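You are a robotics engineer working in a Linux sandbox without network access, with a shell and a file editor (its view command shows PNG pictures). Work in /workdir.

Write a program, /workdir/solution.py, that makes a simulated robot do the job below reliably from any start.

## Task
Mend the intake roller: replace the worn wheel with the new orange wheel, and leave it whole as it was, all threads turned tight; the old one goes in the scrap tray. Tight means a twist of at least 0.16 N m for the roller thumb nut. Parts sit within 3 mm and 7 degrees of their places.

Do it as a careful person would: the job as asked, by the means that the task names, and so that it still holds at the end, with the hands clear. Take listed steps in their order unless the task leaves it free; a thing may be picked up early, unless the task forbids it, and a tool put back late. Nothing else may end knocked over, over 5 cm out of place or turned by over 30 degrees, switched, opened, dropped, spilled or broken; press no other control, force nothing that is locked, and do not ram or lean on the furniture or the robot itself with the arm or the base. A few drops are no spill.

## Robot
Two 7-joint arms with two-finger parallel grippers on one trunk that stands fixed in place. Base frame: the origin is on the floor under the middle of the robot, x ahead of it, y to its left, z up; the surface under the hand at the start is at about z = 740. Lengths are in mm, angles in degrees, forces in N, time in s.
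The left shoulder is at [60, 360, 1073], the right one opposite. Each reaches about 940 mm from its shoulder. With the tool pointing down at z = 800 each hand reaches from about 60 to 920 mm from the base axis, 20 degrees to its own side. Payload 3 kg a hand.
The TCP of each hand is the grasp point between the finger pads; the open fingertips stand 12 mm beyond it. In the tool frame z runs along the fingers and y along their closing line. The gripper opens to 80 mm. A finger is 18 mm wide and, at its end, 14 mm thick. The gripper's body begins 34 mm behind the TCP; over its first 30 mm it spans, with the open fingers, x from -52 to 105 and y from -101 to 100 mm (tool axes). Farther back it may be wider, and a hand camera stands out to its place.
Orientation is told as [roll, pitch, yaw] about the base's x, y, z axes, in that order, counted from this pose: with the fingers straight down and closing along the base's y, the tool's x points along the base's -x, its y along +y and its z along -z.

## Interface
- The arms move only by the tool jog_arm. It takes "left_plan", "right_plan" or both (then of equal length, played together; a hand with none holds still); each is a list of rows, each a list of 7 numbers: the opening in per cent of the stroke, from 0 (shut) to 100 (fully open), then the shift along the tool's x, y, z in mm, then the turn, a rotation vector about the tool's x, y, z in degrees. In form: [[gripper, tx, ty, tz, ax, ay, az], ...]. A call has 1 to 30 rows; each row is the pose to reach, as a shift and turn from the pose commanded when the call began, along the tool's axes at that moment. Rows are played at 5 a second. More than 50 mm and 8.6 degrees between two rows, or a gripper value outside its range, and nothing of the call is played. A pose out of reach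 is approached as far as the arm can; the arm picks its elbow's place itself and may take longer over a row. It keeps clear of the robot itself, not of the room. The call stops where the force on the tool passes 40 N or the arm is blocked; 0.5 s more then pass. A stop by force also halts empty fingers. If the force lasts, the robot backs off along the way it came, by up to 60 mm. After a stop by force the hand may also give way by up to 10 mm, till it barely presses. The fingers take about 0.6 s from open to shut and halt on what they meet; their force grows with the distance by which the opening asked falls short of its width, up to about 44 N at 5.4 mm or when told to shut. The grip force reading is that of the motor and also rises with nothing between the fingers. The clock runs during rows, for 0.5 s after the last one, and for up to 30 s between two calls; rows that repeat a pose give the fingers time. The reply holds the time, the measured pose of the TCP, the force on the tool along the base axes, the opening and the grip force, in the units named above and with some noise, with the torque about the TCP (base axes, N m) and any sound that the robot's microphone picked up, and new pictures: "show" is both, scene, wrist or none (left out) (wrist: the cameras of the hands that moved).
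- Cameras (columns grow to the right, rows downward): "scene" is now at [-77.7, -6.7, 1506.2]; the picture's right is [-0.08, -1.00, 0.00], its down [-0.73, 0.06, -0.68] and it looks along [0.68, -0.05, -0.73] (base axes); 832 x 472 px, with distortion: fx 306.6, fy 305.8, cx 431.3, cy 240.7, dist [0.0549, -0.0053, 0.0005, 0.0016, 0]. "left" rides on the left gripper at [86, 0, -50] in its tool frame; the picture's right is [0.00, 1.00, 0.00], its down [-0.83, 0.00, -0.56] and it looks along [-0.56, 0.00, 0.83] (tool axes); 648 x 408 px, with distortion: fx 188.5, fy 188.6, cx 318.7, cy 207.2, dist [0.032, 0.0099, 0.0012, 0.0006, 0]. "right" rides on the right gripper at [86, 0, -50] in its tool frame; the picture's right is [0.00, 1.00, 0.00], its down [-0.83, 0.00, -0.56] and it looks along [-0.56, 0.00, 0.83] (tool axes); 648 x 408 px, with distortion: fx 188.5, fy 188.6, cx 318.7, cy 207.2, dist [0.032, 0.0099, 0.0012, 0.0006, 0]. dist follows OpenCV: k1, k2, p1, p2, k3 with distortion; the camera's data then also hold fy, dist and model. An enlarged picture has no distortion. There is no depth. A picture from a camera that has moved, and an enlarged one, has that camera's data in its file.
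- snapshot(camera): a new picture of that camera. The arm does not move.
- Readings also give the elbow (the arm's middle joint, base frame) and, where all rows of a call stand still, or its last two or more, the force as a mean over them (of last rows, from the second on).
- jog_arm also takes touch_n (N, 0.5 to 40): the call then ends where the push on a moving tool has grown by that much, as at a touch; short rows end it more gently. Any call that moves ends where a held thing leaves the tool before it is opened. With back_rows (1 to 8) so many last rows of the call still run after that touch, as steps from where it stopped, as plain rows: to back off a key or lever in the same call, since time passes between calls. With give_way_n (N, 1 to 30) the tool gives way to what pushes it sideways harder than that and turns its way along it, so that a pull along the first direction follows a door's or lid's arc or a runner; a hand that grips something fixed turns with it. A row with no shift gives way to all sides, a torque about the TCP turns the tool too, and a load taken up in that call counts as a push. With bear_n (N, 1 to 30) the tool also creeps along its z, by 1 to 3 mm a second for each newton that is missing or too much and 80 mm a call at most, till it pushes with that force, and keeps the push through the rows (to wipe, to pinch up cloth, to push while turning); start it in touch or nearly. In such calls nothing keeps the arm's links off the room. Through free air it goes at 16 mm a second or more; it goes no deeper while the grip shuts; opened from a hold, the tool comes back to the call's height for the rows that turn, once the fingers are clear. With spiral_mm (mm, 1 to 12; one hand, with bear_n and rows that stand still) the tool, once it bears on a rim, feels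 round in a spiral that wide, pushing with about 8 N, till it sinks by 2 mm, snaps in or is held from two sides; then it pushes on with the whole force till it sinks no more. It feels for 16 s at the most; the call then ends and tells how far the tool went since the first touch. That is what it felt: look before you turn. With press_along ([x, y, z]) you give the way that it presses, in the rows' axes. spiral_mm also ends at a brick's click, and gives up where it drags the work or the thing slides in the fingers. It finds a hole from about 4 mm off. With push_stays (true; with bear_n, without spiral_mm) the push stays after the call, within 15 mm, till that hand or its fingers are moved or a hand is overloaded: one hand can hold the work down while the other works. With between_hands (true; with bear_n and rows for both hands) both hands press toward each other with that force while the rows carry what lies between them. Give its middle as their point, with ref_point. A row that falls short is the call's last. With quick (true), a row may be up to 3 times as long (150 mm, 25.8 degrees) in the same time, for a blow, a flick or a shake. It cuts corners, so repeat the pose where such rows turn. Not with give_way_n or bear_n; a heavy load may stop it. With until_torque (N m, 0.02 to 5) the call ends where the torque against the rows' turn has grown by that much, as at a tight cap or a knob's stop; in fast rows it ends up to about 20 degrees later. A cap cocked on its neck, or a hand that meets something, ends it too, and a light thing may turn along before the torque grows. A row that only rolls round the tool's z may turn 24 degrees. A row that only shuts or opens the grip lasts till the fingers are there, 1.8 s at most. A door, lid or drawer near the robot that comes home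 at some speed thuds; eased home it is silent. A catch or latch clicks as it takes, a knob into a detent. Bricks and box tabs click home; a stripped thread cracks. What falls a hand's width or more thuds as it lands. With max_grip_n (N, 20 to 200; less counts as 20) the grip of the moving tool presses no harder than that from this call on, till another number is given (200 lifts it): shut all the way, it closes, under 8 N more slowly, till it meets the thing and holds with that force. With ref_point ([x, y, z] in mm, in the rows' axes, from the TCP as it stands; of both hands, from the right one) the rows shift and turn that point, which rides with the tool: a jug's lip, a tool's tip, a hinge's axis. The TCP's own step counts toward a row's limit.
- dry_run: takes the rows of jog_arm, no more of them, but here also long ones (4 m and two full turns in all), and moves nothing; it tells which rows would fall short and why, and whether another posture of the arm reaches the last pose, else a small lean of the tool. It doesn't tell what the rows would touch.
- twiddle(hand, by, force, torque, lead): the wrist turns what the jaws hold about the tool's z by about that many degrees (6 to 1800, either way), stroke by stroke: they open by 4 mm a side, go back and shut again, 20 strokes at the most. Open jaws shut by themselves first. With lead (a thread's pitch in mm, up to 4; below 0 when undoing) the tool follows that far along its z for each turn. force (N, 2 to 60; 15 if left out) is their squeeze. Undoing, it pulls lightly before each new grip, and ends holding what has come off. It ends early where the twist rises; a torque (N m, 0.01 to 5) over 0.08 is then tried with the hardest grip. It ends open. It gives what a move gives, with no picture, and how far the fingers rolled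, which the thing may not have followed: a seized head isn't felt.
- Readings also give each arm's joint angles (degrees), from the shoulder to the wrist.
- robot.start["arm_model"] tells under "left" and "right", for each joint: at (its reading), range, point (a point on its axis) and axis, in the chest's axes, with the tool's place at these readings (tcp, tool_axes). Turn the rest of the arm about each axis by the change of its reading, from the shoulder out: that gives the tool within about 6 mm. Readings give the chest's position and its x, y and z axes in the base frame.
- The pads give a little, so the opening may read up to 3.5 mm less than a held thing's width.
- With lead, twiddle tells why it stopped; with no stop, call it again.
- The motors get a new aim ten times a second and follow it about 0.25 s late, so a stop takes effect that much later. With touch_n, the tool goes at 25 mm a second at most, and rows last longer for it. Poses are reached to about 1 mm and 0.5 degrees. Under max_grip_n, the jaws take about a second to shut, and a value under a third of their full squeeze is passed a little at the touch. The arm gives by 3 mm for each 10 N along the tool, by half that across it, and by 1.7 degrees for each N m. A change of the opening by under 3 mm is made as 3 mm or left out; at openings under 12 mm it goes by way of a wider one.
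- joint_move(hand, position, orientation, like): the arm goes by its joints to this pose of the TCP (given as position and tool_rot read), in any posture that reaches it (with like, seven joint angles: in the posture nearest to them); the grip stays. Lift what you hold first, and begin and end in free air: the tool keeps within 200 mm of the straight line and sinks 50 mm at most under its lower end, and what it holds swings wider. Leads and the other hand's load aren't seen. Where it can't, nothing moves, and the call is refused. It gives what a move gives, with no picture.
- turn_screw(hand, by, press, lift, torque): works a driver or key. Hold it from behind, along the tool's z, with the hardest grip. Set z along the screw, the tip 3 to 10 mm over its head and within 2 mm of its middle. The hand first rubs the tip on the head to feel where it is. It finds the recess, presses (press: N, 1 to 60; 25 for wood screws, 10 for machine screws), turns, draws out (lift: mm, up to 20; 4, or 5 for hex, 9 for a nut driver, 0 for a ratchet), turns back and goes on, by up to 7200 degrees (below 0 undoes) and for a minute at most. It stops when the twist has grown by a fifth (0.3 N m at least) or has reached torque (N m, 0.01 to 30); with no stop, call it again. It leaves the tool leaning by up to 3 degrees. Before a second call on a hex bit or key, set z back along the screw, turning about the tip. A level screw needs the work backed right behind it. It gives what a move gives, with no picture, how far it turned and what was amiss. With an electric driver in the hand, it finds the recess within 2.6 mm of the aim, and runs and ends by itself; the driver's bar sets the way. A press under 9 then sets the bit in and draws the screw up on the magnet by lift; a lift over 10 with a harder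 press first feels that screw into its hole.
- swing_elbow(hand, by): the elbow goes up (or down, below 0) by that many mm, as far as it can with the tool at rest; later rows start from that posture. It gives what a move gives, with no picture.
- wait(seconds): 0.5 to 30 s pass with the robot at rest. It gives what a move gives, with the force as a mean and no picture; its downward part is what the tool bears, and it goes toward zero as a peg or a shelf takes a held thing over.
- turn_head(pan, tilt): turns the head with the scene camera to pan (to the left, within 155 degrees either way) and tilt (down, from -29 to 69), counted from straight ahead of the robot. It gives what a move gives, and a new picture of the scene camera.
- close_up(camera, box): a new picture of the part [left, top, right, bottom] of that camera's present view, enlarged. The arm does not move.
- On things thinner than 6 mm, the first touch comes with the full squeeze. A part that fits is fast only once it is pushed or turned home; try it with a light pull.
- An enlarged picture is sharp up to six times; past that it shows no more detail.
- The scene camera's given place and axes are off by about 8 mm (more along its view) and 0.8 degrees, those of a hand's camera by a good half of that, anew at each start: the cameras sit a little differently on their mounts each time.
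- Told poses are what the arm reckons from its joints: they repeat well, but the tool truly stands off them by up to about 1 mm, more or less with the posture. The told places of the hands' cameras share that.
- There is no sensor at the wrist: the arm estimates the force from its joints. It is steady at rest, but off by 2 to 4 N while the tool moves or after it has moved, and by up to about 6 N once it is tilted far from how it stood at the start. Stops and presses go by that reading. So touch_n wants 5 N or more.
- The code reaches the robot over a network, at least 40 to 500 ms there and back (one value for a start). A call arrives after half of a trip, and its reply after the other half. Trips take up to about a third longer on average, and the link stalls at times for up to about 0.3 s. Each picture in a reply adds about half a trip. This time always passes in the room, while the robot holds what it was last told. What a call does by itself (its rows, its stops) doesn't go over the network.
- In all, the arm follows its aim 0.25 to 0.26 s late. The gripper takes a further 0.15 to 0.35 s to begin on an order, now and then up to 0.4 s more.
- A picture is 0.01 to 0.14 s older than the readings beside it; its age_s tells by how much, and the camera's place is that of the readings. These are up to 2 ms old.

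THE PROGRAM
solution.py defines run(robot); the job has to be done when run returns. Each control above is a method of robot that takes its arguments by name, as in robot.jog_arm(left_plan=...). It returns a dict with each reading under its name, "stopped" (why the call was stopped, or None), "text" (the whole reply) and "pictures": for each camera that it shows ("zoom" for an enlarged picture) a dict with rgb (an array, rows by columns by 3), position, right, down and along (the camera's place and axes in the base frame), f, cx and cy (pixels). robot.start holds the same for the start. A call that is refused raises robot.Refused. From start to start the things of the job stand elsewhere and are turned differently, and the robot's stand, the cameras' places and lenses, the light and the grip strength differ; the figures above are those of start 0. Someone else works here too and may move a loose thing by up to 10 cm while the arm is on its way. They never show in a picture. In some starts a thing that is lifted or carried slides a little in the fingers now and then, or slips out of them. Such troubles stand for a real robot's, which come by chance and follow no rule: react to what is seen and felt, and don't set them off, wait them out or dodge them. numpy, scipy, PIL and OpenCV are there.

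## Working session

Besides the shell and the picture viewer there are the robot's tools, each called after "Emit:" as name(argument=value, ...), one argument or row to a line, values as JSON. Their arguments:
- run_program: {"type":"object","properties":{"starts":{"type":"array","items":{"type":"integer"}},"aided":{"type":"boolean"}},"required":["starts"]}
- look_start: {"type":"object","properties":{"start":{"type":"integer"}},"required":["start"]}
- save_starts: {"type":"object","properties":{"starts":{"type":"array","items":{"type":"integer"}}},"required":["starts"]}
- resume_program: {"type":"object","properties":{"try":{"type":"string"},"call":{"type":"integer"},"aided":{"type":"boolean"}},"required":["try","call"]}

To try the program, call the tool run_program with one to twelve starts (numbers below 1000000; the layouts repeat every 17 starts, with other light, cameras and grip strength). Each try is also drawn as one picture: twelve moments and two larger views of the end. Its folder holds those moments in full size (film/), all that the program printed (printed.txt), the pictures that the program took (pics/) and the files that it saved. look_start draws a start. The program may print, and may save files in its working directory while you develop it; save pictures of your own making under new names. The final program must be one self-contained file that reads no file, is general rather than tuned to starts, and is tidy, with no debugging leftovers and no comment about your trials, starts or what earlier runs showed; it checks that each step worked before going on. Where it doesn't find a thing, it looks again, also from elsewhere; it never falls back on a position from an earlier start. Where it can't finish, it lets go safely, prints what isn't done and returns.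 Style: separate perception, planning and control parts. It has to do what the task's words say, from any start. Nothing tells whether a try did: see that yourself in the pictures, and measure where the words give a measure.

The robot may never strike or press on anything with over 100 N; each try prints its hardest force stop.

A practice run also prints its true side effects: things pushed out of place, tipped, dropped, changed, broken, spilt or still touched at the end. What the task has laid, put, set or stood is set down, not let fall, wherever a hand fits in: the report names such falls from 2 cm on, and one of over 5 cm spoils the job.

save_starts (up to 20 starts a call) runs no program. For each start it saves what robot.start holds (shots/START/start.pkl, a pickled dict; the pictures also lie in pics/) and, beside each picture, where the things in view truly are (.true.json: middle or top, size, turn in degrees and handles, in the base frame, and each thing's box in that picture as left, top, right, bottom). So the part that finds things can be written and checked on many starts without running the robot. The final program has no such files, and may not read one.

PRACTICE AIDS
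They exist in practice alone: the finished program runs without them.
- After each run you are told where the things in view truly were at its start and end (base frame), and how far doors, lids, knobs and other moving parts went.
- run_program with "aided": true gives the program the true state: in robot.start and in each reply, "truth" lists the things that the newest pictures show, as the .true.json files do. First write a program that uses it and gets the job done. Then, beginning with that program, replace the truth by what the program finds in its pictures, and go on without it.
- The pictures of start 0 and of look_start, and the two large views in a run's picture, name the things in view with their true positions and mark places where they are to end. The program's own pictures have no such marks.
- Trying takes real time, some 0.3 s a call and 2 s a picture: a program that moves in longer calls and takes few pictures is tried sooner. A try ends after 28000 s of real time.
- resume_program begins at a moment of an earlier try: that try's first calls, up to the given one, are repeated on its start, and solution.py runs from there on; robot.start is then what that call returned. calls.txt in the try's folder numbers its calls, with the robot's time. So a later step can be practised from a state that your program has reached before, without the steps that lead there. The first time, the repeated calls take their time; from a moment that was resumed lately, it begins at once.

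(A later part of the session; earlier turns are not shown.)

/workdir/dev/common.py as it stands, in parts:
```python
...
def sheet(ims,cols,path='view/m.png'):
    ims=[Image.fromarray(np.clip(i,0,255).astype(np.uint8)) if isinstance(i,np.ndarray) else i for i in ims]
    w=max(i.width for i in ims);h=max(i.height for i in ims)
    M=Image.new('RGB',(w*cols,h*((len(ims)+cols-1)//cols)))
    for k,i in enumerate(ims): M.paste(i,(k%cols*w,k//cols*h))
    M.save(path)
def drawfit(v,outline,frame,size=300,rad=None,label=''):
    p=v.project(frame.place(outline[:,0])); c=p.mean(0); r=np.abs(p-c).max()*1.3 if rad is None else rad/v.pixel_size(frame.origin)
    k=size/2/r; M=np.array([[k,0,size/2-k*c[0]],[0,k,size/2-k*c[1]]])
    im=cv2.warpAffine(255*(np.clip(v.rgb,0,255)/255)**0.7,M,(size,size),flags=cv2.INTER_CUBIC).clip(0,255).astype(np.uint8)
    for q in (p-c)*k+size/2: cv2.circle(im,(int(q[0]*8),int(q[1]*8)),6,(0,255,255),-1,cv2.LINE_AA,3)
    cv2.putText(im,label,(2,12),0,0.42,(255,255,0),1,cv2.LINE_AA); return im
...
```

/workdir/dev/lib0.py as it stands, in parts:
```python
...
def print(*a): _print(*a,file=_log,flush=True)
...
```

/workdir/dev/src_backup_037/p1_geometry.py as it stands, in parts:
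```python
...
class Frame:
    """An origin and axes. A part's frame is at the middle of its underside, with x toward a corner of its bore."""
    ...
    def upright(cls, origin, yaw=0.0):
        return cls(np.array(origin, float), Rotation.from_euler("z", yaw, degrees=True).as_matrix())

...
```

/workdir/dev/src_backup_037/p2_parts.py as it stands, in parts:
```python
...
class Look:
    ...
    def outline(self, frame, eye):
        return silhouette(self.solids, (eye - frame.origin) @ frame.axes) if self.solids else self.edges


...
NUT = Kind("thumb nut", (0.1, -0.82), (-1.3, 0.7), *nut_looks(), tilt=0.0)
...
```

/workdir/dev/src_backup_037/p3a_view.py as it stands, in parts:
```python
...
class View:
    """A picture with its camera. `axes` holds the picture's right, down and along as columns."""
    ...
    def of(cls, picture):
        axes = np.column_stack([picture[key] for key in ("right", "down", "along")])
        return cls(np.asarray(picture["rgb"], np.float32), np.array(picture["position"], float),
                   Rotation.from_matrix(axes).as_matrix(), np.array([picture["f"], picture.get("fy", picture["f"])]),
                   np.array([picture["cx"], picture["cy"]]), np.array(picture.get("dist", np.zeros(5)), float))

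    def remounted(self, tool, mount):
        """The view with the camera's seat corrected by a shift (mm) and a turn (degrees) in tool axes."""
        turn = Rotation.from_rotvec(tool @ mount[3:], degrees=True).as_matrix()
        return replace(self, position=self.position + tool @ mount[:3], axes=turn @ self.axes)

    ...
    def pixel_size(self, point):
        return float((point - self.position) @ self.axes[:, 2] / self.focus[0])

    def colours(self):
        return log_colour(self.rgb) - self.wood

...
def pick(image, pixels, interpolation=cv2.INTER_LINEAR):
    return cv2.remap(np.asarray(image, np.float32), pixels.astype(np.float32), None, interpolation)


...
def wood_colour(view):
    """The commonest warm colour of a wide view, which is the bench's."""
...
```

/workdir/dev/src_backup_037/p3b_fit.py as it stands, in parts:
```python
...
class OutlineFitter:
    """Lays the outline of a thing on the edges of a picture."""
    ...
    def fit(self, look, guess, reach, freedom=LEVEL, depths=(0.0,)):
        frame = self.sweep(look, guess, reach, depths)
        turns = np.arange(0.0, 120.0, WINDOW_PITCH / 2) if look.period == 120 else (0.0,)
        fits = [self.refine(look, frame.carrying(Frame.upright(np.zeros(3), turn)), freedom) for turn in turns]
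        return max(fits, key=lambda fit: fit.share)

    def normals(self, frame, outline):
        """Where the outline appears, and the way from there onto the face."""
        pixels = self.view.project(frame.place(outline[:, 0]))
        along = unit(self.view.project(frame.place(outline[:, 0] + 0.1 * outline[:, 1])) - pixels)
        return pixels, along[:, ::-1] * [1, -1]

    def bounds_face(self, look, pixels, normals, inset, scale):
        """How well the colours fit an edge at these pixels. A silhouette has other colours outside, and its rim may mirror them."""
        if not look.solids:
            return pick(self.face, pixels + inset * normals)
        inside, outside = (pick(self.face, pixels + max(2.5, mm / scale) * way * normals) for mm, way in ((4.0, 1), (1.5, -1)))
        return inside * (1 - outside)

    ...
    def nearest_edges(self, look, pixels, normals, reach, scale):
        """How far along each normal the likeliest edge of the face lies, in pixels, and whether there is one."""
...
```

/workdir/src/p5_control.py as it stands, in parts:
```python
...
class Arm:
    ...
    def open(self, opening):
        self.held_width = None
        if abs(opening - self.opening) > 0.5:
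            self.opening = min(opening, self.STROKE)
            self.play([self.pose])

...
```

```bash
cd /workdir && cat src/p2_parts.py | sed -n 1,143p; cat src/p3b_fit.py
```

```text
# ---------------------------------------------------------------- the parts

def circle(radius, z, count=48):
    """Outlines are arrays of edge points, each with the edge's direction. The part's face lies to its left."""
    angles = np.arange(count) * 360.0 / count
    return np.stack([radius * direction(angles) + z * UP, direction(angles + 90)], 1)


def polygon(radii, angles, z, shares):
    corners = np.reshape(radii, (-1, 1)) * direction(np.asarray(angles, float)) + z * UP
    sides = np.roll(corners, -1, 0) - corners
    return np.concatenate([np.stack([corners + share * sides, unit(sides)], 1) for share in shares])


def hole(outline):
    return outline * np.array([[1], [-1]])


def mirrored(outline):
    return outline * np.array([[1, -1, 1], [-1, 1, 1]])


def hexagon(across_flats, z):
    return polygon(across_flats / np.sqrt(3), np.arange(6) * 60, z, np.linspace(0.15, 0.85, 8))


def silhouette(solids, eye, count=80):
    """The outline, as an eye sees it, of a body made of convex solids. Each is given by points of its surface."""
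    sight = unit(solids[0].mean(0) - eye)
    right = unit(np.cross(sight, [1.0, 0.0, 0.1]))

    def flat(points):
        return (points - eye) @ np.column_stack([right, np.cross(right, sight)]) / ((points - eye) @ sight)[:, None]

    hulls, outlines = [ConvexHull(flat(solid)) for solid in solids], []
    for solid, hull in zip(solids, hulls):
        corners = solid[np.append(hull.vertices, hull.vertices[0])]
        length = np.append(0.0, np.linalg.norm(np.diff(flat(corners), axis=0), axis=1).cumsum())
        place = np.interp(np.arange(0.5, count * hull.area / hulls[0].area) * hulls[0].area / count, length, np.arange(len(length)))
        side = place.astype(int).clip(0, len(corners) - 2)
        ways = corners[side + 1] - corners[side]
        points = corners[side] + (place - side)[:, None] * ways
        beyond = [(flat(points) @ other.equations[:, :2].T + other.equations[:, 2]).max(1) > -1e-6 for other in hulls]
        outlines.append(np.stack([points, unit(ways)], 1)[np.all(beyond, 0)])
    return np.concatenate(outlines)


@dataclass(frozen=True, eq=False)
class Look:
    """How a thing appears from above when it rests one way up: by the edges of its top, or by its silhouette."""
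    radius: float
    height: float
    period: float       # it looks the same after this turn; 0 if it is round
    edges: np.ndarray = None
    solids: tuple = ()

    def outline(self, frame, eye):
        return silhouette(self.solids, (eye - frame.origin) @ frame.axes) if self.solids else self.edges


def standing(radius, height, period, *outlines):
    return Look(radius, height, period, edges=np.concatenate(outlines))


def on_its_side(length, *steps):
    """A body of cylinders that lies along x, the widest first. Each has a radius and the heights of its ends when it stands."""
    widest = steps[0][0]
    solids = tuple(np.concatenate([circle(radius, z - length / 2, 36)[:, 0] for z in ends])[:, [2, 0, 1]] + widest * UP
                   for radius, *ends in steps)
    return Look(float(np.hypot(widest, length / 2)), 2 * widest, 180 * len(steps), solids=solids)


@dataclass(frozen=True, eq=False)
class Kind:
    name: str
    colour: tuple           # redness and blueness against the bench's wood
    shade: tuple            # least and most brightness against the wood
    upright: Look
    flipped: Look = None
    lying: Look = None
    tilt: float = 45.0      # how the hand leans to hold it at the shaft
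    proof: float = 0.6      # the share of its outline that must be seen to tell it from other things

    @property
    def radius(self):
        return self.upright.radius

    @property
    def height(self):
        return self.upright.height

    @property
    def looks(self):
        return [look for look in (self.upright, self.flipped, self.lying) if look is not None]


WINDOW_PITCH = 40.0     # a wheel has nine windows round its hexagonal bore


def wheel_looks():
    radii, angles = [12.65, 16.7, 21.0, 21.0, 16.7, 12.65], np.array([0.7, 10.7, 21.2, 42.2, 30.0, 18.2])
    windows = [hole(polygon(radii, angles + WINDOW_PITCH * k, 12.7, (0.35, 0.65))) for k in range(9)]
    upright = standing(25.4, 12.7, 120, circle(25.4, 12.7, 72), hole(hexagon(13.1, 12.7)), *windows)
    return upright, replace(upright, edges=mirrored(upright.edges)), on_its_side(12.7, (25.4, 0.0, 12.7))


def bearing_looks():
    rings = hole(circle(11.85, 8.8)), circle(8.95, 8.8), hole(hexagon(13.1, 8.8))
    return (standing(15.55, 8.8, 60, circle(15.55, 8.8), *rings),
            standing(15.55, 8.8, 60, circle(14.3, 8.8), *rings), on_its_side(8.8, (15.0, 0.0, 8.8)))


def nut_looks():
    bore = hole(circle(4.1, 14.0))
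    return (standing(12.85, 14.0, 0, circle(12.55, 14.0, 100), bore),
            standing(12.85, 14.0, 0, circle(12.55, 9.5, 100), bore), on_its_side(14.0, (12.7, 4.5, 14.0), (7.5, 0.0, 4.5)))


def rounded_box(half_width, corner, height):
    middles = np.sqrt(2) * (half_width - corner) * direction(45.0 + 90.0 * np.arange(4))
    rim = middles[:, None] + corner * direction(90.0 * np.arange(4)[:, None] + 30.0 * np.arange(4))
    return Look(half_width, height, 90, solids=(np.concatenate([rim.reshape(-1, 3) + z * UP for z in (0.0, height)]),))


BLUE, GREY = (-0.36, 0.42), (-0.17, 0.37)
GREEN_WHEEL = Kind("green wheel", (-0.78, -0.25), (-1.6, 0.5), *wheel_looks())
ORANGE_WHEEL = Kind("orange wheel", (0.53, -0.35), (-1.2, 0.7), *wheel_looks())
WORN_WHEEL = Kind("worn wheel", (0.15, 0.08), (-1.4, 0.3), *wheel_looks())
BEARING = Kind("bearing", (-0.15, 0.33), (-1.0, 1.0), *bearing_looks())
NUT = Kind("thumb nut", (0.1, -0.82), (-1.3, 0.7), *nut_looks(), tilt=0.0)
SPACER = Kind("spacer", (-0.2, 0.42), (-3.0, -0.6), standing(10.3, 25.0, 60, circle(10.3, 25.0), hole(hexagon(13.1, 25.0))),
              lying=on_its_side(25.0, (10.3, 0.0, 25.0)), proof=0.72)
SHAFT_END = Kind("shaft", (-0.15, 0.33), (-1.2, 1.0), standing(7.3, 0.0, 60, hexagon(12.6, 0.0)))
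TRAY = Kind("scrap tray", (0.74, 0.26), (-1.5, 0.6), rounded_box(55.0, 7.0, 27.0), proof=0.52)

# From the bottom up: each part that is handled, and how high its underside sits above the bench.
STACK = ((WORN_WHEEL, 117.2), (SPACER, 129.9), (GREEN_WHEEL, 154.9), (SPACER, 167.6), (BEARING, 192.4), (NUT, 203.2))
HEX_TOP, STUD_TOP = 198.5, 216.5
PITCH = 1.25
BENCH_HEIGHT = 740.0    # roughly; it is measured at the roller
TRAY_FLOOR, TRAY_WALL = 4.0, 3.0


# ---------------------------------------------------------------- perception: fitting outlines

LEVEL = (5.0, 5.0, 3.0, 0.01, 0.01, 5.0)    # how far a fit may plausibly shift and turn
LOOSE = (5.0, 5.0, 3.0, 3.0, 3.0, 5.0)
ANY_HEIGHT = (5.0, 5.0, 8.0, 0.01, 0.01, 0.01)


@dataclass(frozen=True)
class Fit:
    look: Look
    frame: Frame
    share: float    # of the outline that lies on edges of the right colour


class OutlineFitter:
    """Lays the outline of a thing on the edges of a picture."""

    def __init__(self, view, kind):
        self.view = view
        self.image = cv2.GaussianBlur(view.rgb, (0, 0), 1.0)
        self.grain = float(np.median(np.linalg.norm(np.gradient(self.image, axis=1), axis=-1)))
        self.face = likeness(view.colours(), kind.colour, kind.shade).astype(np.float32)

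    def fit(self, look, guess, reach, freedom=LEVEL, depths=(0.0,)):
        frame = self.sweep(look, guess, reach, depths)
        turns = np.arange(0.0, 120.0, WINDOW_PITCH / 2) if look.period == 120 else (0.0,)
        fits = [self.refine(look, frame.carrying(Frame.upright(np.zeros(3), turn)), freedom) for turn in turns]
        return max(fits, key=lambda fit: fit.share)

    def normals(self, frame, outline):
        """Where the outline appears, and the way from there onto the face."""
        pixels = self.view.project(frame.place(outline[:, 0]))
        along = unit(self.view.project(frame.place(outline[:, 0] + 0.1 * outline[:, 1])) - pixels)
        return pixels, along[:, ::-1] * [1, -1]

    def bounds_face(self, look, pixels, normals, inset, scale):
        """How well the colours fit an edge at these pixels. A silhouette has other colours outside, and its rim may mirror them."""
        if not look.solids:
            return pick(self.face, pixels + inset * normals)
        inside, outside = (pick(self.face, pixels + max(2.5, mm / scale) * way * normals) for mm, way in ((4.0, 1), (1.5, -1)))
        return inside * (1 - outside)

    def sweep(self, look, guess, reach, depths):
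        """Tries level shifts within `reach`, shifts along the line of sight and turns."""
        view, period = self.view, max(look.period, 1)
        scale = view.pixel_size(guess.origin)
        smooth = np.log(cv2.GaussianBlur(view.rgb, (0, 0), max(0.8, 0.4 / scale)) + 12.0)
        gx, gy = (cv2.Sobel(smooth, cv2.CV_32F, *order, scale=0.125 / scale) for order in ((1, 0), (0, 1)))
        tensor = np.stack([(gx * gx).sum(-1), (gx * gy).sum(-1), (gy * gy).sum(-1)], -1)
        shifts = level_grid(np.zeros(3), reach, 0.8).reshape(-1, 3)
        sight = unit(guess.origin - view.position)
        best = (-np.inf, guess)
        for depth in depths:
            for turn in wrap(np.arange(0, period, 4.0), period):
                frame = Frame(guess.origin + depth * sight, guess.axes).carrying(Frame.upright(np.zeros(3), turn))
                outline = look.outline(frame, view.position)
                outline = outline[::1 + len(outline) // 110]
                normals = self.normals(frame, outline)[1]
                pixels = view.project(frame.place(outline[:, 0]) + shifts[:, None])
                xx, xy, yy = np.moveaxis(pick(tensor, pixels), -1, 0)
                across = np.maximum(xx * normals[:, 0] ** 2 + 2 * xy * normals.prod(1) + yy * normals[:, 1] ** 2, 0)
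                edge = np.tanh((np.sqrt(across) - 2 * np.sqrt(np.maximum(xx + yy - across, 0))).clip(0) / 0.4)
                score = (edge * self.bounds_face(look, pixels, normals, max(1.5, 0.8 / scale), scale)).mean(1)
                if score.max() > best[0]:
                    best = (score.max(), Frame(frame.origin + shifts[score.argmax()], frame.axes))
        return best[1]

    def nearest_edges(self, look, pixels, normals, reach, scale):
        """How far along each normal the likeliest edge of the face lies, in pixels, and whether there is one."""
        steps = np.arange(-np.ceil(2 * reach) - 2, np.ceil(2 * reach) + 3) / 2
        lines = pixels[:, None] + steps[:, None] * normals[:, None]
        profile = pick(self.image, lines, cv2.INTER_CUBIC)
        level = profile.mean((1, 2))[:, None] + 15.0
        slope = np.linalg.norm(profile[:, 2:] - profile[:, :-2], axis=-1) / level
        peaks = slope[:, 1:-1] >= np.maximum(np.maximum(slope[:, :-2], slope[:, 2:]), np.maximum(0.04, 4.0 * self.grain / level))
        face = self.bounds_face(look, lines[:, 2:-2], normals[:, None], 3.0, scale)
        merit = peaks * (face > 0.25) * face * np.sqrt(slope[:, 1:-1]) * np.exp(-(steps[2:-2] / reach) ** 2)
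        index = merit.argmax(1)
        before, peak, after = (slope[np.arange(len(index)), index + k] for k in range(3))
        fraction = np.clip((before - after) / (2 * (before - 2 * peak + after) - 1e-9), -0.5, 0.5)
        return steps[2:-2][index] + fraction / 2, merit.any(1)

    def refine(self, look, guess, freedom):
        view, outline, stiffness = self.view, look.outline(guess, self.view.position), 1 / np.square(freedom)
        scale, change = view.pixel_size(guess.origin), np.zeros(6)
        for reach in (1.6, 1.2, 0.9, 0.7, 0.6, 0.6, 0.6):
            pixels, normals = self.normals(guess.moved(change), outline)
            gaps, found = self.nearest_edges(look, pixels, normals, max(2.0, reach / scale), scale)
            nudged = [view.project(guess.moved(change + 0.01 * step).place(outline[:, 0])) for step in np.eye(6)]
            slopes = np.stack([((moved - pixels) * normals).sum(1) / 0.01 for moved in nudged], 1)
            step, spread = np.zeros(6), max(0.6, reach / scale / 3)
            for _ in range(4):
                weights = found / (1 + ((gaps - slopes @ step) / spread) ** 2)
                step = np.linalg.solve(slopes.T @ (slopes * weights[:, None]) + np.diag(stiffness),
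                                       slopes.T @ (weights * gaps) - stiffness * change)
            change += step
        on_edge = found & (np.abs(gaps - slopes @ step) < max(1.0, 0.4 / scale))
        return Fit(look, guess.moved(change), float(on_edge.mean()))


def solve_mount(sightings):
    """The camera's seat on the hand, from views of one fixed point.

    A sighting is the view with the told seat, the tool's axes and where the point appeared in that view.
    Returns the seat's correction, the point and each sighting's misfit.
    """
    def misfits(unknown):
        rows = []
        for view, tool, seen in sightings:
            true = view.remounted(tool, unknown[:6])
            error = (unknown[6:] - true.position) @ true.axes @ view.axes.T - (seen - view.position)
            distance = np.linalg.norm(seen - view.position)
            sight = (seen - view.position) / distance
            rows.append([*(error - (error @ sight) * sight), (error @ sight) * (70.0 / distance) ** 2])
        return np.array(rows)

    prior = 0.3 / np.array([5.0, 5.0, 5.0, 0.4, 0.4, 0.4])
    start = np.concatenate([np.zeros(6), np.mean([seen for _, _, seen in sightings], 0)])
    unknown = optimize.least_squares(lambda x: np.concatenate([misfits(x).ravel(), prior * x[:6]]), start).x
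    return unknown[:6], unknown[6:], np.linalg.norm(misfits(unknown), axis=1)
```

```bash
cd /workdir && cat dev/common.py dev/off.py | head -80; grep "foot True\|TROUBLE\|NOTE" runs/039_start127/log.txt | cut -c1-200; cat runs/038_start127/pics/394_zoom.json; ls runs/038_start127/pics | grep '^39[124]'; cat src/p3a_view.py
```

```text
import pickle,glob,sys,time
for f in ('p0_head','p1_geometry','p2_parts','p3a_view','p3b_fit','p3c_find'):
    try: exec(compile(open(f'/workdir/src/{f}.py').read(),f,'exec'))
    except FileNotFoundError: pass
np.set_printoptions(precision=2,suppress=True,linewidth=170)
from PIL import Image,ImageDraw
def recs(pat='runs/014_*/rec.pkl'):
    return {int(f.split('start')[1].split('/')[0]):pickle.load(open(f,'rb')) for f in sorted(glob.glob(pat))}
def tr(r,name):
    for src in [r['start']]+list(r['shots'].values()):
        for t in src.get('truth') or []:
            if t['name']==name: return t
def sheet(ims,cols,path='view/m.png'):
    ims=[Image.fromarray(np.clip(i,0,255).astype(np.uint8)) if isinstance(i,np.ndarray) else i for i in ims]
    w=max(i.width for i in ims);h=max(i.height for i in ims)
    M=Image.new('RGB',(w*cols,h*((len(ims)+cols-1)//cols)))
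    for k,i in enumerate(ims): M.paste(i,(k%cols*w,k//cols*h))
    M.save(path)
def drawfit(v,outline,frame,size=300,rad=None,label=''):
    p=v.project(frame.place(outline[:,0])); c=p.mean(0); r=np.abs(p-c).max()*1.3 if rad is None else rad/v.pixel_size(frame.origin)
    k=size/2/r; M=np.array([[k,0,size/2-k*c[0]],[0,k,size/2-k*c[1]]])
    im=cv2.warpAffine(255*(np.clip(v.rgb,0,255)/255)**0.7,M,(size,size),flags=cv2.INTER_CUBIC).clip(0,255).astype(np.uint8)
    for q in (p-c)*k+size/2: cv2.circle(im,(int(q[0]*8),int(q[1]*8)),6,(0,255,255),-1,cv2.LINE_AA,3)
    cv2.putText(im,label,(2,12),0,0.42,(255,255,0),1,cv2.LINE_AA); return im
def fits_of(folder):
    F=pickle.load(open(folder+'/fits.pkl','rb'))
    zooms=sorted(glob.glob(folder+'/pics/*zoom*.png'))
    return F,zooms
def load_fits(pat,pred=lambda f:True):
    out=[]
    for folder in sorted(glob.glob(pat)):
        try: F,z=fits_of(folder)
        except Exception: continue
        for f in F:
            if pred(f):
                f['v']=View(rgb=np.asarray(Image.open(z[f['zoom']]).convert('RGB'),np.float32),**f['view']); f['folder']=folder; f['frame']=Frame(*f['fit'][:2]); f['K']=KINDS[f['kind']]; f['L']=f['K'].looks[f['look']]; out.append(f)
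    return out
def show(fs,cols=4,size=330,rad=None): sheet([drawfit(f['v'],f['L'].outline(f['frame'],f['v'].position),f['frame'],size,rad,label=f"{f['folder'][5:]} {f['n']} {f['fit'][2]:.2f}") for f in fs],cols)
KINDS={k.name:k for k in (GREEN_WHEEL,ORANGE_WHEEL,WORN_WHEEL,SPACER,BEARING,NUT,SHAFT_END,TRAY)}
def pic_of(folder,call):
    """the picture taken by a call"""
    calls=[l.split() for l in open(folder+'/calls.txt') if l[0].isdigit()]
    idx=[int(c[0]) for c in calls if c[3] in('snapshot','close_up','turn_head')]
    ps=sorted(glob.glob(folder+'/pics/*.png'),key=lambda p:int(p.split('/')[-1].split('_')[0])); ps=ps[len(ps)-len(idx):]
    return ps[idx.index(call)]
import pickle,glob,sys,time,os
os.chdir('/workdir')
for f in sorted(glob.glob('src/p*.py'))+['dev/restore.py']: exec(compile(open(f).read(),f,'exec'))
np.set_printoptions(precision=1,suppress=True,linewidth=170)
class Fake:
    Refused=KeyError
    def __init__(s,folder): s.start=pickle.load(open(folder+'/start.pkl','rb'))
def moment(folder,state,call=None):
    m=restore(Fake(folder),folder,state); arm_at(m,folder,call or state); return m
def draw_bench(m,extra=(),path='view/m.png',k=4):
    b=m.bench; im=np.zeros((*b.grid.shape[:2],3),np.uint8); im[b.table]=(120,60,60); im[b.tall]=(60,0,0); im[b.table&~b.clutter()]=(150,150,120); im[b.bare]=(210,200,160)
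    im=cv2.resize(im[::-1,::-1],None,fx=k,fy=k,interpolation=cv2.INTER_NEAREST)
    px=lambda p:tuple(int(v) for v in ((b.REACH-(p-b.foot)[[1,0]])/b.CELL+0.5)*k)
    cv2.circle(im,px(b.foot),int(55/5*k),(0,0,255),1)
    for t in b.loose: cv2.circle(im,px(t.frame.origin),int(t.look.radius/5*k),(255,0,0),2)
    for p in extra: cv2.circle(im,px(p[:3]),2,(0,128,0),-1)
    cv2.imwrite(path,im[...,::-1])
def why(h,stops,opening,ignore=None):
    """per candidate: min gap, min margin(joint), max short, final joints"""
    P=h.planner; stops=[s.reshape(-1,6) for s in np.broadcast_arrays(*stops)]; n=len(stops[0]); L=h.arm.linkage; gaps=P.bench.obstacles(ignore)
    balls=np.concatenate(hand_balls(opening,L.side)); radii=np.concatenate([balls[:,3],L.FOREARM[:,2]])
    J=np.tile(h.arm.joints,(n,1)); here=np.tile(h.arm.pose,(n,1)); gap=np.full(n,999.); mar=np.full((n,7),999.); sh=np.zeros(n)
    for stop in stops:
        for c in P.bench.route(here,stop,L):
            for poses in steps_between(here,c,45.,12.):
                J,fa,s=L.follow(J,poses); cen=np.concatenate([poses[:,None,:3]+balls[:,:3]@tool_axes(poses).transpose(0,2,1),fa],1)
                gap=np.minimum(gap,gaps(cen,radii,level_distance(poses,P.bench.foot)>6)); sh=np.maximum(sh,s)
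                mar=np.minimum(mar,np.minimum(J-L.limits[:,0],L.limits[:,1]-J))
            here=c
    cost=P.rehearse(stops,opening,ignore)
    for i in range(n): print(stops[-1][i].round(0),f'gap {gap[i]:.0f} margin {mar[i].min():.0f}(j{mar[i].argmin()+1}) short {sh[i]:.0f} agil {L.agility(J[i:i+1])[0]:.0f} cost {cost[i]:.0f}',J[i].round(0))
def verbose():
    f=Planner.rehearse
    def g(self,stops,*a,**k):
        t=time.time(); c=f(self,stops,*a,**k); print('   ',np.isfinite(c).sum(),len(c),c.min().round(0),f'{time.time()-t:.1f}s'); return c
[29] t=30.2    foot True [ 704.  -129.9  741. ] mount [-0.3 -2.7 -3.8  0.   0.  -0. ] right
[200] t=271.4 NOTE drag right orange wheel
[384] t=584.6 NOTE twist 0.04
[405] t=615.1 NOTE twist 0.25
{"position": [523.7, -216.9, 851.6], "right": [0.0596, 0.9982, 0.0035], "down": [0.8239, -0.0511, 0.5644], "along": [0.5635, -0.0307, -0.8255], "f": 711.4, "cx": 306.5, "cy": 159.4, "age_s": 0.085}391_right.json
391_right.png
392_zoom.json
392_zoom.png
394_zoom.json
394_zoom.png


# ---------------------------------------------------------------- perception: pictures and colours

@dataclass
class View:
    """A picture with its camera. `axes` holds the picture's right, down and along as columns."""
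    rgb: np.ndarray
    position: np.ndarray
    axes: np.ndarray
    focus: np.ndarray
    centre: np.ndarray
    distortion: np.ndarray
    wood: np.ndarray = None     # how this camera renders the bench; colours are told against it

    @classmethod
    def of(cls, picture):
        axes = np.column_stack([picture[key] for key in ("right", "down", "along")])
        return cls(np.asarray(picture["rgb"], np.float32), np.array(picture["position"], float),
                   Rotation.from_matrix(axes).as_matrix(), np.array([picture["f"], picture.get("fy", picture["f"])]),
                   np.array([picture["cx"], picture["cy"]]), np.array(picture.get("dist", np.zeros(5)), float))

    def remounted(self, tool, mount):
        """The view with the camera's seat corrected by a shift (mm) and a turn (degrees) in tool axes."""
        turn = Rotation.from_rotvec(tool @ mount[3:], degrees=True).as_matrix()
        return replace(self, position=self.position + tool @ mount[:3], axes=turn @ self.axes)

    def project(self, points):
        seen = (points - self.position) @ self.axes
        ahead = seen[..., 2] > 0.3 * np.linalg.norm(seen, axis=-1)
        x, y = np.moveaxis(seen[..., :2] / np.where(ahead, seen[..., 2], 1.0)[..., None], -1, 0)
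        k1, k2, p1, p2, k3 = self.distortion
        r2 = x * x + y * y
        gain = 1 + r2 * (k1 + r2 * (k2 + r2 * k3))
        bent = np.stack([x * gain + 2 * p1 * x * y + p2 * (r2 + 2 * x * x),
                         y * gain + 2 * p2 * x * y + p1 * (r2 + 2 * y * y)], -1)
        return np.where(ahead[..., None], bent * self.focus + self.centre, -1e4)

    def shows(self, points):
        pixel = self.project(points)
        return ((pixel >= 0) & (pixel <= np.array(self.rgb.shape[1::-1]) - 1)).all(-1)

    def sample(self, image, points):
        """The values of `image` where a two-dimensional array of points appears; zero outside the picture."""
        return pick(image, self.project(points))

    def pixel_size(self, point):
        return float((point - self.position) @ self.axes[:, 2] / self.focus[0])

    def colours(self):
        return log_colour(self.rgb) - self.wood

    def box_around(self, point, radius):
        """A box of the picture's own shape that holds a ball of this radius."""
        size = np.array(self.rgb.shape[1::-1], float)
        half = size * min(0.5, radius / self.pixel_size(point) / size[1])
        middle = np.clip(self.project(point), half, size - half)
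        return [int(round(v)) for v in (*(middle - half), *(middle + half))]


def pick(image, pixels, interpolation=cv2.INTER_LINEAR):
    return cv2.remap(np.asarray(image, np.float32), pixels.astype(np.float32), None, interpolation)


def level_grid(centre, reach, cell):
    """Points of a level square about `centre`, indexed [x, y]."""
    line = np.arange(-round(reach / cell), round(reach / cell) + 1) * cell
    x, y = np.meshgrid(line, line, indexing="ij")
    return centre + np.stack([x, y, np.zeros_like(x)], -1)


def log_colour(rgb, blur=0.7):
    """Redness, blueness and brightness as logarithms: light and colour cast only shift them."""
    r, g, b = np.moveaxis(np.log(cv2.GaussianBlur(rgb, (0, 0), blur) + 4.0), -1, 0)
    return np.stack([r - g, b - g, (r + g) / 2], -1)


def wood_colour(view):
    """The commonest warm colour of a wide view, which is the bench's."""
    colour = log_colour(view.rgb).reshape(-1, 3)
    colour = colour[(colour[:, 0] - colour[:, 1] > 0.5) & (colour[:, 0] > 0.0) & (colour[:, 2] > 3.8)]
    mode = np.median(colour, axis=0)
    for reach in (0.2, 0.1, 0.07):
        mode = np.median(colour[np.linalg.norm(colour[:, :2] - mode[:2], axis=1) < reach], axis=0)
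    return mode


def likeness(colours, colour, shade, slack=0.0):
    """From 0 to 1: how well each pixel matches a colour within a range of brightness. The wood's own hue matches none."""
    spread = 0.13 + slack + 0.2 * np.linalg.norm(np.subtract(colour, GREY))
    off_shade = colours[..., 2] - np.clip(colours[..., 2], *shade)
    not_wood = 1 - np.exp(-0.5 * np.square(colours[..., :2] / 0.05).sum(-1))
    return not_wood * np.exp(-0.5 * (np.square(colours[..., :2] - colour).sum(-1) / spread ** 2 + np.square(off_shade / 0.25)))
```

```bash
cd /workdir && cat > dev/t127.py <<'E'
exec(open('dev/common.py').read())
import json
D='runs/038_start127/pics/'
def load(n,kind='zoom'):
    j=json.load(open(f'{D}{n}_{kind}.json')); j['rgb']=np.asarray(Image.open(f'{D}{n}_{kind}.png').convert('RGB')); return View.of(j)
wides=sorted(glob.glob(D+'*_right.png'))[1:7]
wood=np.median([wood_colour(load(w.split('/')[-1].split('_')[0],'right')) for w in wides],0); print(wood)
CAM=np.array([[0,1,0],[-.83,0,-.56],[-.56,0,.83]]).T
def corr(n):
    v=load(n); 
    # tool axes from the nearest wide picture's pose: the zoom keeps the camera's axes
    tool=Rotation.from_matrix(v.axes@CAM.T).as_matrix()
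    return replace(v.remounted(tool,np.array([-0.3,-2.7,-3.8,0,0,0])),wood=wood)
ims=[]
for n in (386,389,392,394,399,401,409,411,416,418,423,426,433,435):
    v=corr(n); F=OutlineFitter(v,NUT); g=Frame.upright([598,-222,741.])
    fs=[F.fit(l,g,10.) for l in NUT.looks]
    print(n,v.position.round(0),[f'{f.share:.2f} {f.frame.origin} {f.frame.yaw:.0f}' for f in fs])
    if n in(392,394,401,411,418,435):
      for f in (fs[0],fs[2]): ims.append(drawfit(v,f.look.outline(f.frame,v.position),f.frame,300,24,f'{n} {f.share:.2f}'))
sheet(ims,4)
E
python3 dev/t127.py
```

```text
[ 0.22 -0.42  4.91]
386 [ 613. -247. 1096.] ['0.39 [ 597.11 -220.97  738.53] 0', '0.41 [ 593.18 -221.07  740.56] 0', '0.90 [ 598.37 -220.42  737.26] 177']
389 [ 560. -298.  926.] ['0.47 [ 595.35 -217.94  739.05] 0', '0.45 [ 597.34 -216.45  733.7 ] 0', '0.90 [ 598.35 -220.89  742.08] 177']
392 [ 597. -244. 1096.] ['0.36 [ 595.39 -221.16  741.79] -0', '0.39 [ 595.6  -220.88  734.17] 0', '0.80 [ 598.62 -220.35  738.03] 177']
394 [ 524. -220.  855.] ['0.43 [ 595.37 -221.76  745.31] -0', '0.43 [ 597.91 -221.7   747.  ] -0', '0.45 [ 597.58 -221.88  742.65] 176']
399 [ 581. -209. 1094.] ['0.41 [ 595.38 -222.77  733.11] 0', '0.44 [ 593.79 -222.8   735.39] 0', '0.89 [ 598.64 -222.48  736.26] 177']
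401 [ 524. -222.  854.] ['0.41 [ 595.91 -221.13  744.74] -0', '0.45 [ 600.88 -220.61  743.77] -0', '0.44 [ 597.74 -221.23  742.46] 177']
409 [ 589. -244. 1095.] ['0.38 [ 595.57 -221.5   738.58] 0', '0.35 [ 593.92 -220.81  738.19] 0', '0.81 [ 598.68 -221.73  738.4 ] 177']
411 [ 515. -222.  831.] ['0.44 [ 605.24 -221.09  739.5 ] 0', '0.50 [ 605.32 -221.07  743.91] -0', '0.36 [ 597.03 -221.39  741.95] 179']
416 [ 580. -210. 1096.] ['0.41 [ 593.97 -222.62  732.74] 0', '0.41 [ 594.17 -222.66  735.87] 0', '0.88 [ 598.75 -222.35  736.53] 177']
418 [ 516. -220.  830.] ['0.43 [ 603.74 -221.68  740.16] 0', '0.49 [ 611.96 -222.25  738.71] 0', '0.39 [ 592.8  -221.32  741.34] -3']
423 [ 581. -210. 1096.] ['0.41 [ 593.42 -222.61  736.69] 0', '0.44 [ 595.47 -222.66  735.56] 0', '0.85 [ 598.73 -222.34  736.07] 177']
426 [ 517. -222.  831.] ['0.43 [ 601.67 -221.48  741.37] -0', '0.51 [ 605.1  -221.21  743.33] -0', '0.38 [ 592.32 -221.41  741.55] -1']
433 [ 590. -245. 1097.] ['0.39 [ 593.37 -221.43  741.14] -0', '0.38 [ 593.79 -220.35  737.  ] 0', '0.82 [ 598.58 -220.79  738.11] 177']
435 [ 517. -219.  831.] ['0.41 [ 600.39 -221.87  742.66] -0', '0.47 [ 612.44 -222.78  738.23] 0', '0.40 [ 592.69 -221.5   741.77] -3']
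```

View /workdir/view/m.png

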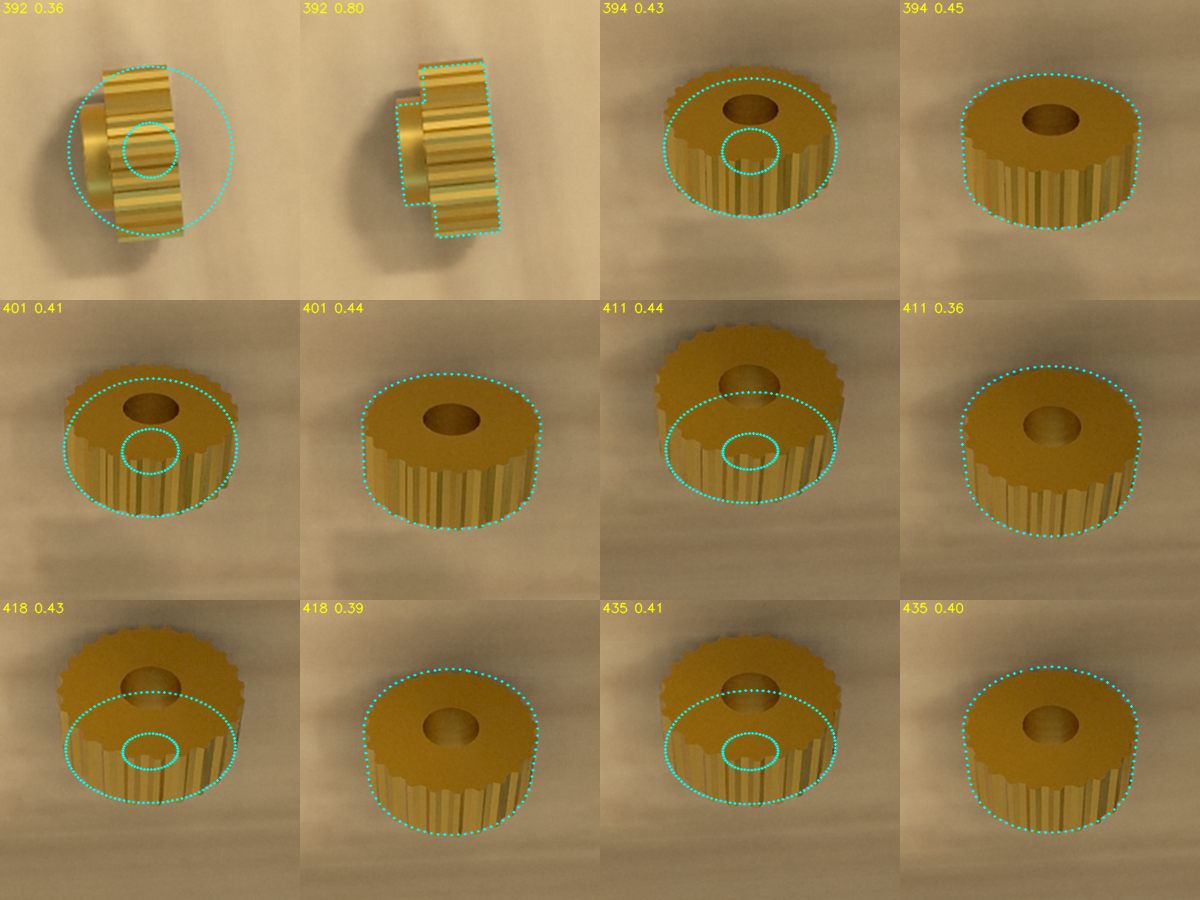

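```bash
cd /workdir && cat > dev/t127b.py <<'E'
exec(open('dev/t127.py').read().split('ims=[]')[0])
ims=[]
for n in (394,411,418,392):
    v=corr(n); F=OutlineFitter(v,NUT); g=Frame.upright([598,-222,741.])
    f=F.fit(NUT.lying,g,10.); o=f.look.outline(f.frame,v.position); px,nm=F.normals(f.frame,o); sc=v.pixel_size(f.frame.origin)
    C=v.colours(); ins=pick(C,(px+4/sc*nm)[None])[0]; face=F.bounds_face(f.look,px[None],nm[None],3,sc)[0]
    gaps,found=F.nearest_edges(f.look,px,nm,max(2,0.6/sc),sc)
    print(n,'scale',round(sc,3),'face>0.25',(face>.25).mean().round(2),'found',found.mean().round(2),'on',(found&(abs(gaps)<max(1,.4/sc))).mean().round(2)); print(ins[::8].T); print(face[::8])
    ims+= [v.rgb[::2,::2],np.repeat(F.face[::2,::2,None]*255,3,2)]
sheet(ims,4)
E
python3 dev/t127b.py
```

```text
[ 0.22 -0.42  4.91]
394 scale 0.189 face>0.25 0.49 found 0.49 on 0.48
[[ 0.1   0.27  0.28  0.29  0.28  0.28  0.18  0.14  0.19  0.08]
 [-0.85 -1.58 -1.55 -1.53 -1.64 -1.46 -0.91 -0.76 -1.07 -1.27]
 [-0.43 -0.53 -0.56 -0.56 -0.51 -0.47 -0.35 -0.29 -0.43 -0.56]]
[0.97 0.11 0.13 0.14 0.08 0.2  0.95 0.95 0.77 0.48]
411 scale 0.185 face>0.25 0.4 found 0.4 on 0.36
[[ 0.28  0.15  0.12  0.12  0.11  0.28  0.29  0.3   0.3   0.29]
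 [-1.57 -0.76 -0.87 -0.74 -0.84 -1.69 -1.61 -1.85 -1.7  -1.61]
 [-0.5  -0.3  -0.36 -0.32 -0.4  -0.62 -0.68 -0.72 -0.71 -0.58]]
[0.12 0.96 0.95 0.94 0.97 0.06 0.09 0.02 0.05 0.1 ]
418 scale 0.179 face>0.25 0.41 found 0.41 on 0.38
[[ 0.25  0.26  0.29  0.3   0.28  0.27  0.12  0.16  0.12  0.07  0.26]
 [-1.38 -1.48 -1.84 -1.65 -1.65 -1.71 -0.82 -0.88 -0.78 -0.77 -1.49]
 [-0.5  -0.57 -0.63 -0.57 -0.45 -0.38 -0.22 -0.34 -0.22 -0.72 -0.58]]
[0.3  0.19 0.02 0.07 0.08 0.05 0.98 0.91 0.97 0.98 0.17]
392 scale 0.182 face>0.25 0.94 found 0.93 on 0.8
[[ 0.1   0.1  -0.04  0.1   0.1   0.17  0.18  0.11  0.11  0.11  0.06 -0.11]
 [-0.79 -0.75 -0.56 -0.8  -0.75 -0.99 -1.   -0.83 -0.82 -0.81 -0.79 -0.51]
 [-0.17 -0.13 -0.14 -0.18  0.08 -0.19 -0.2  -0.19  0.04  0.1  -0.26 -0.14]]
[0.98 0.96 0.72 0.97 0.94 0.87 0.86 0.12 0.9  0.98 0.97 0.61]
```

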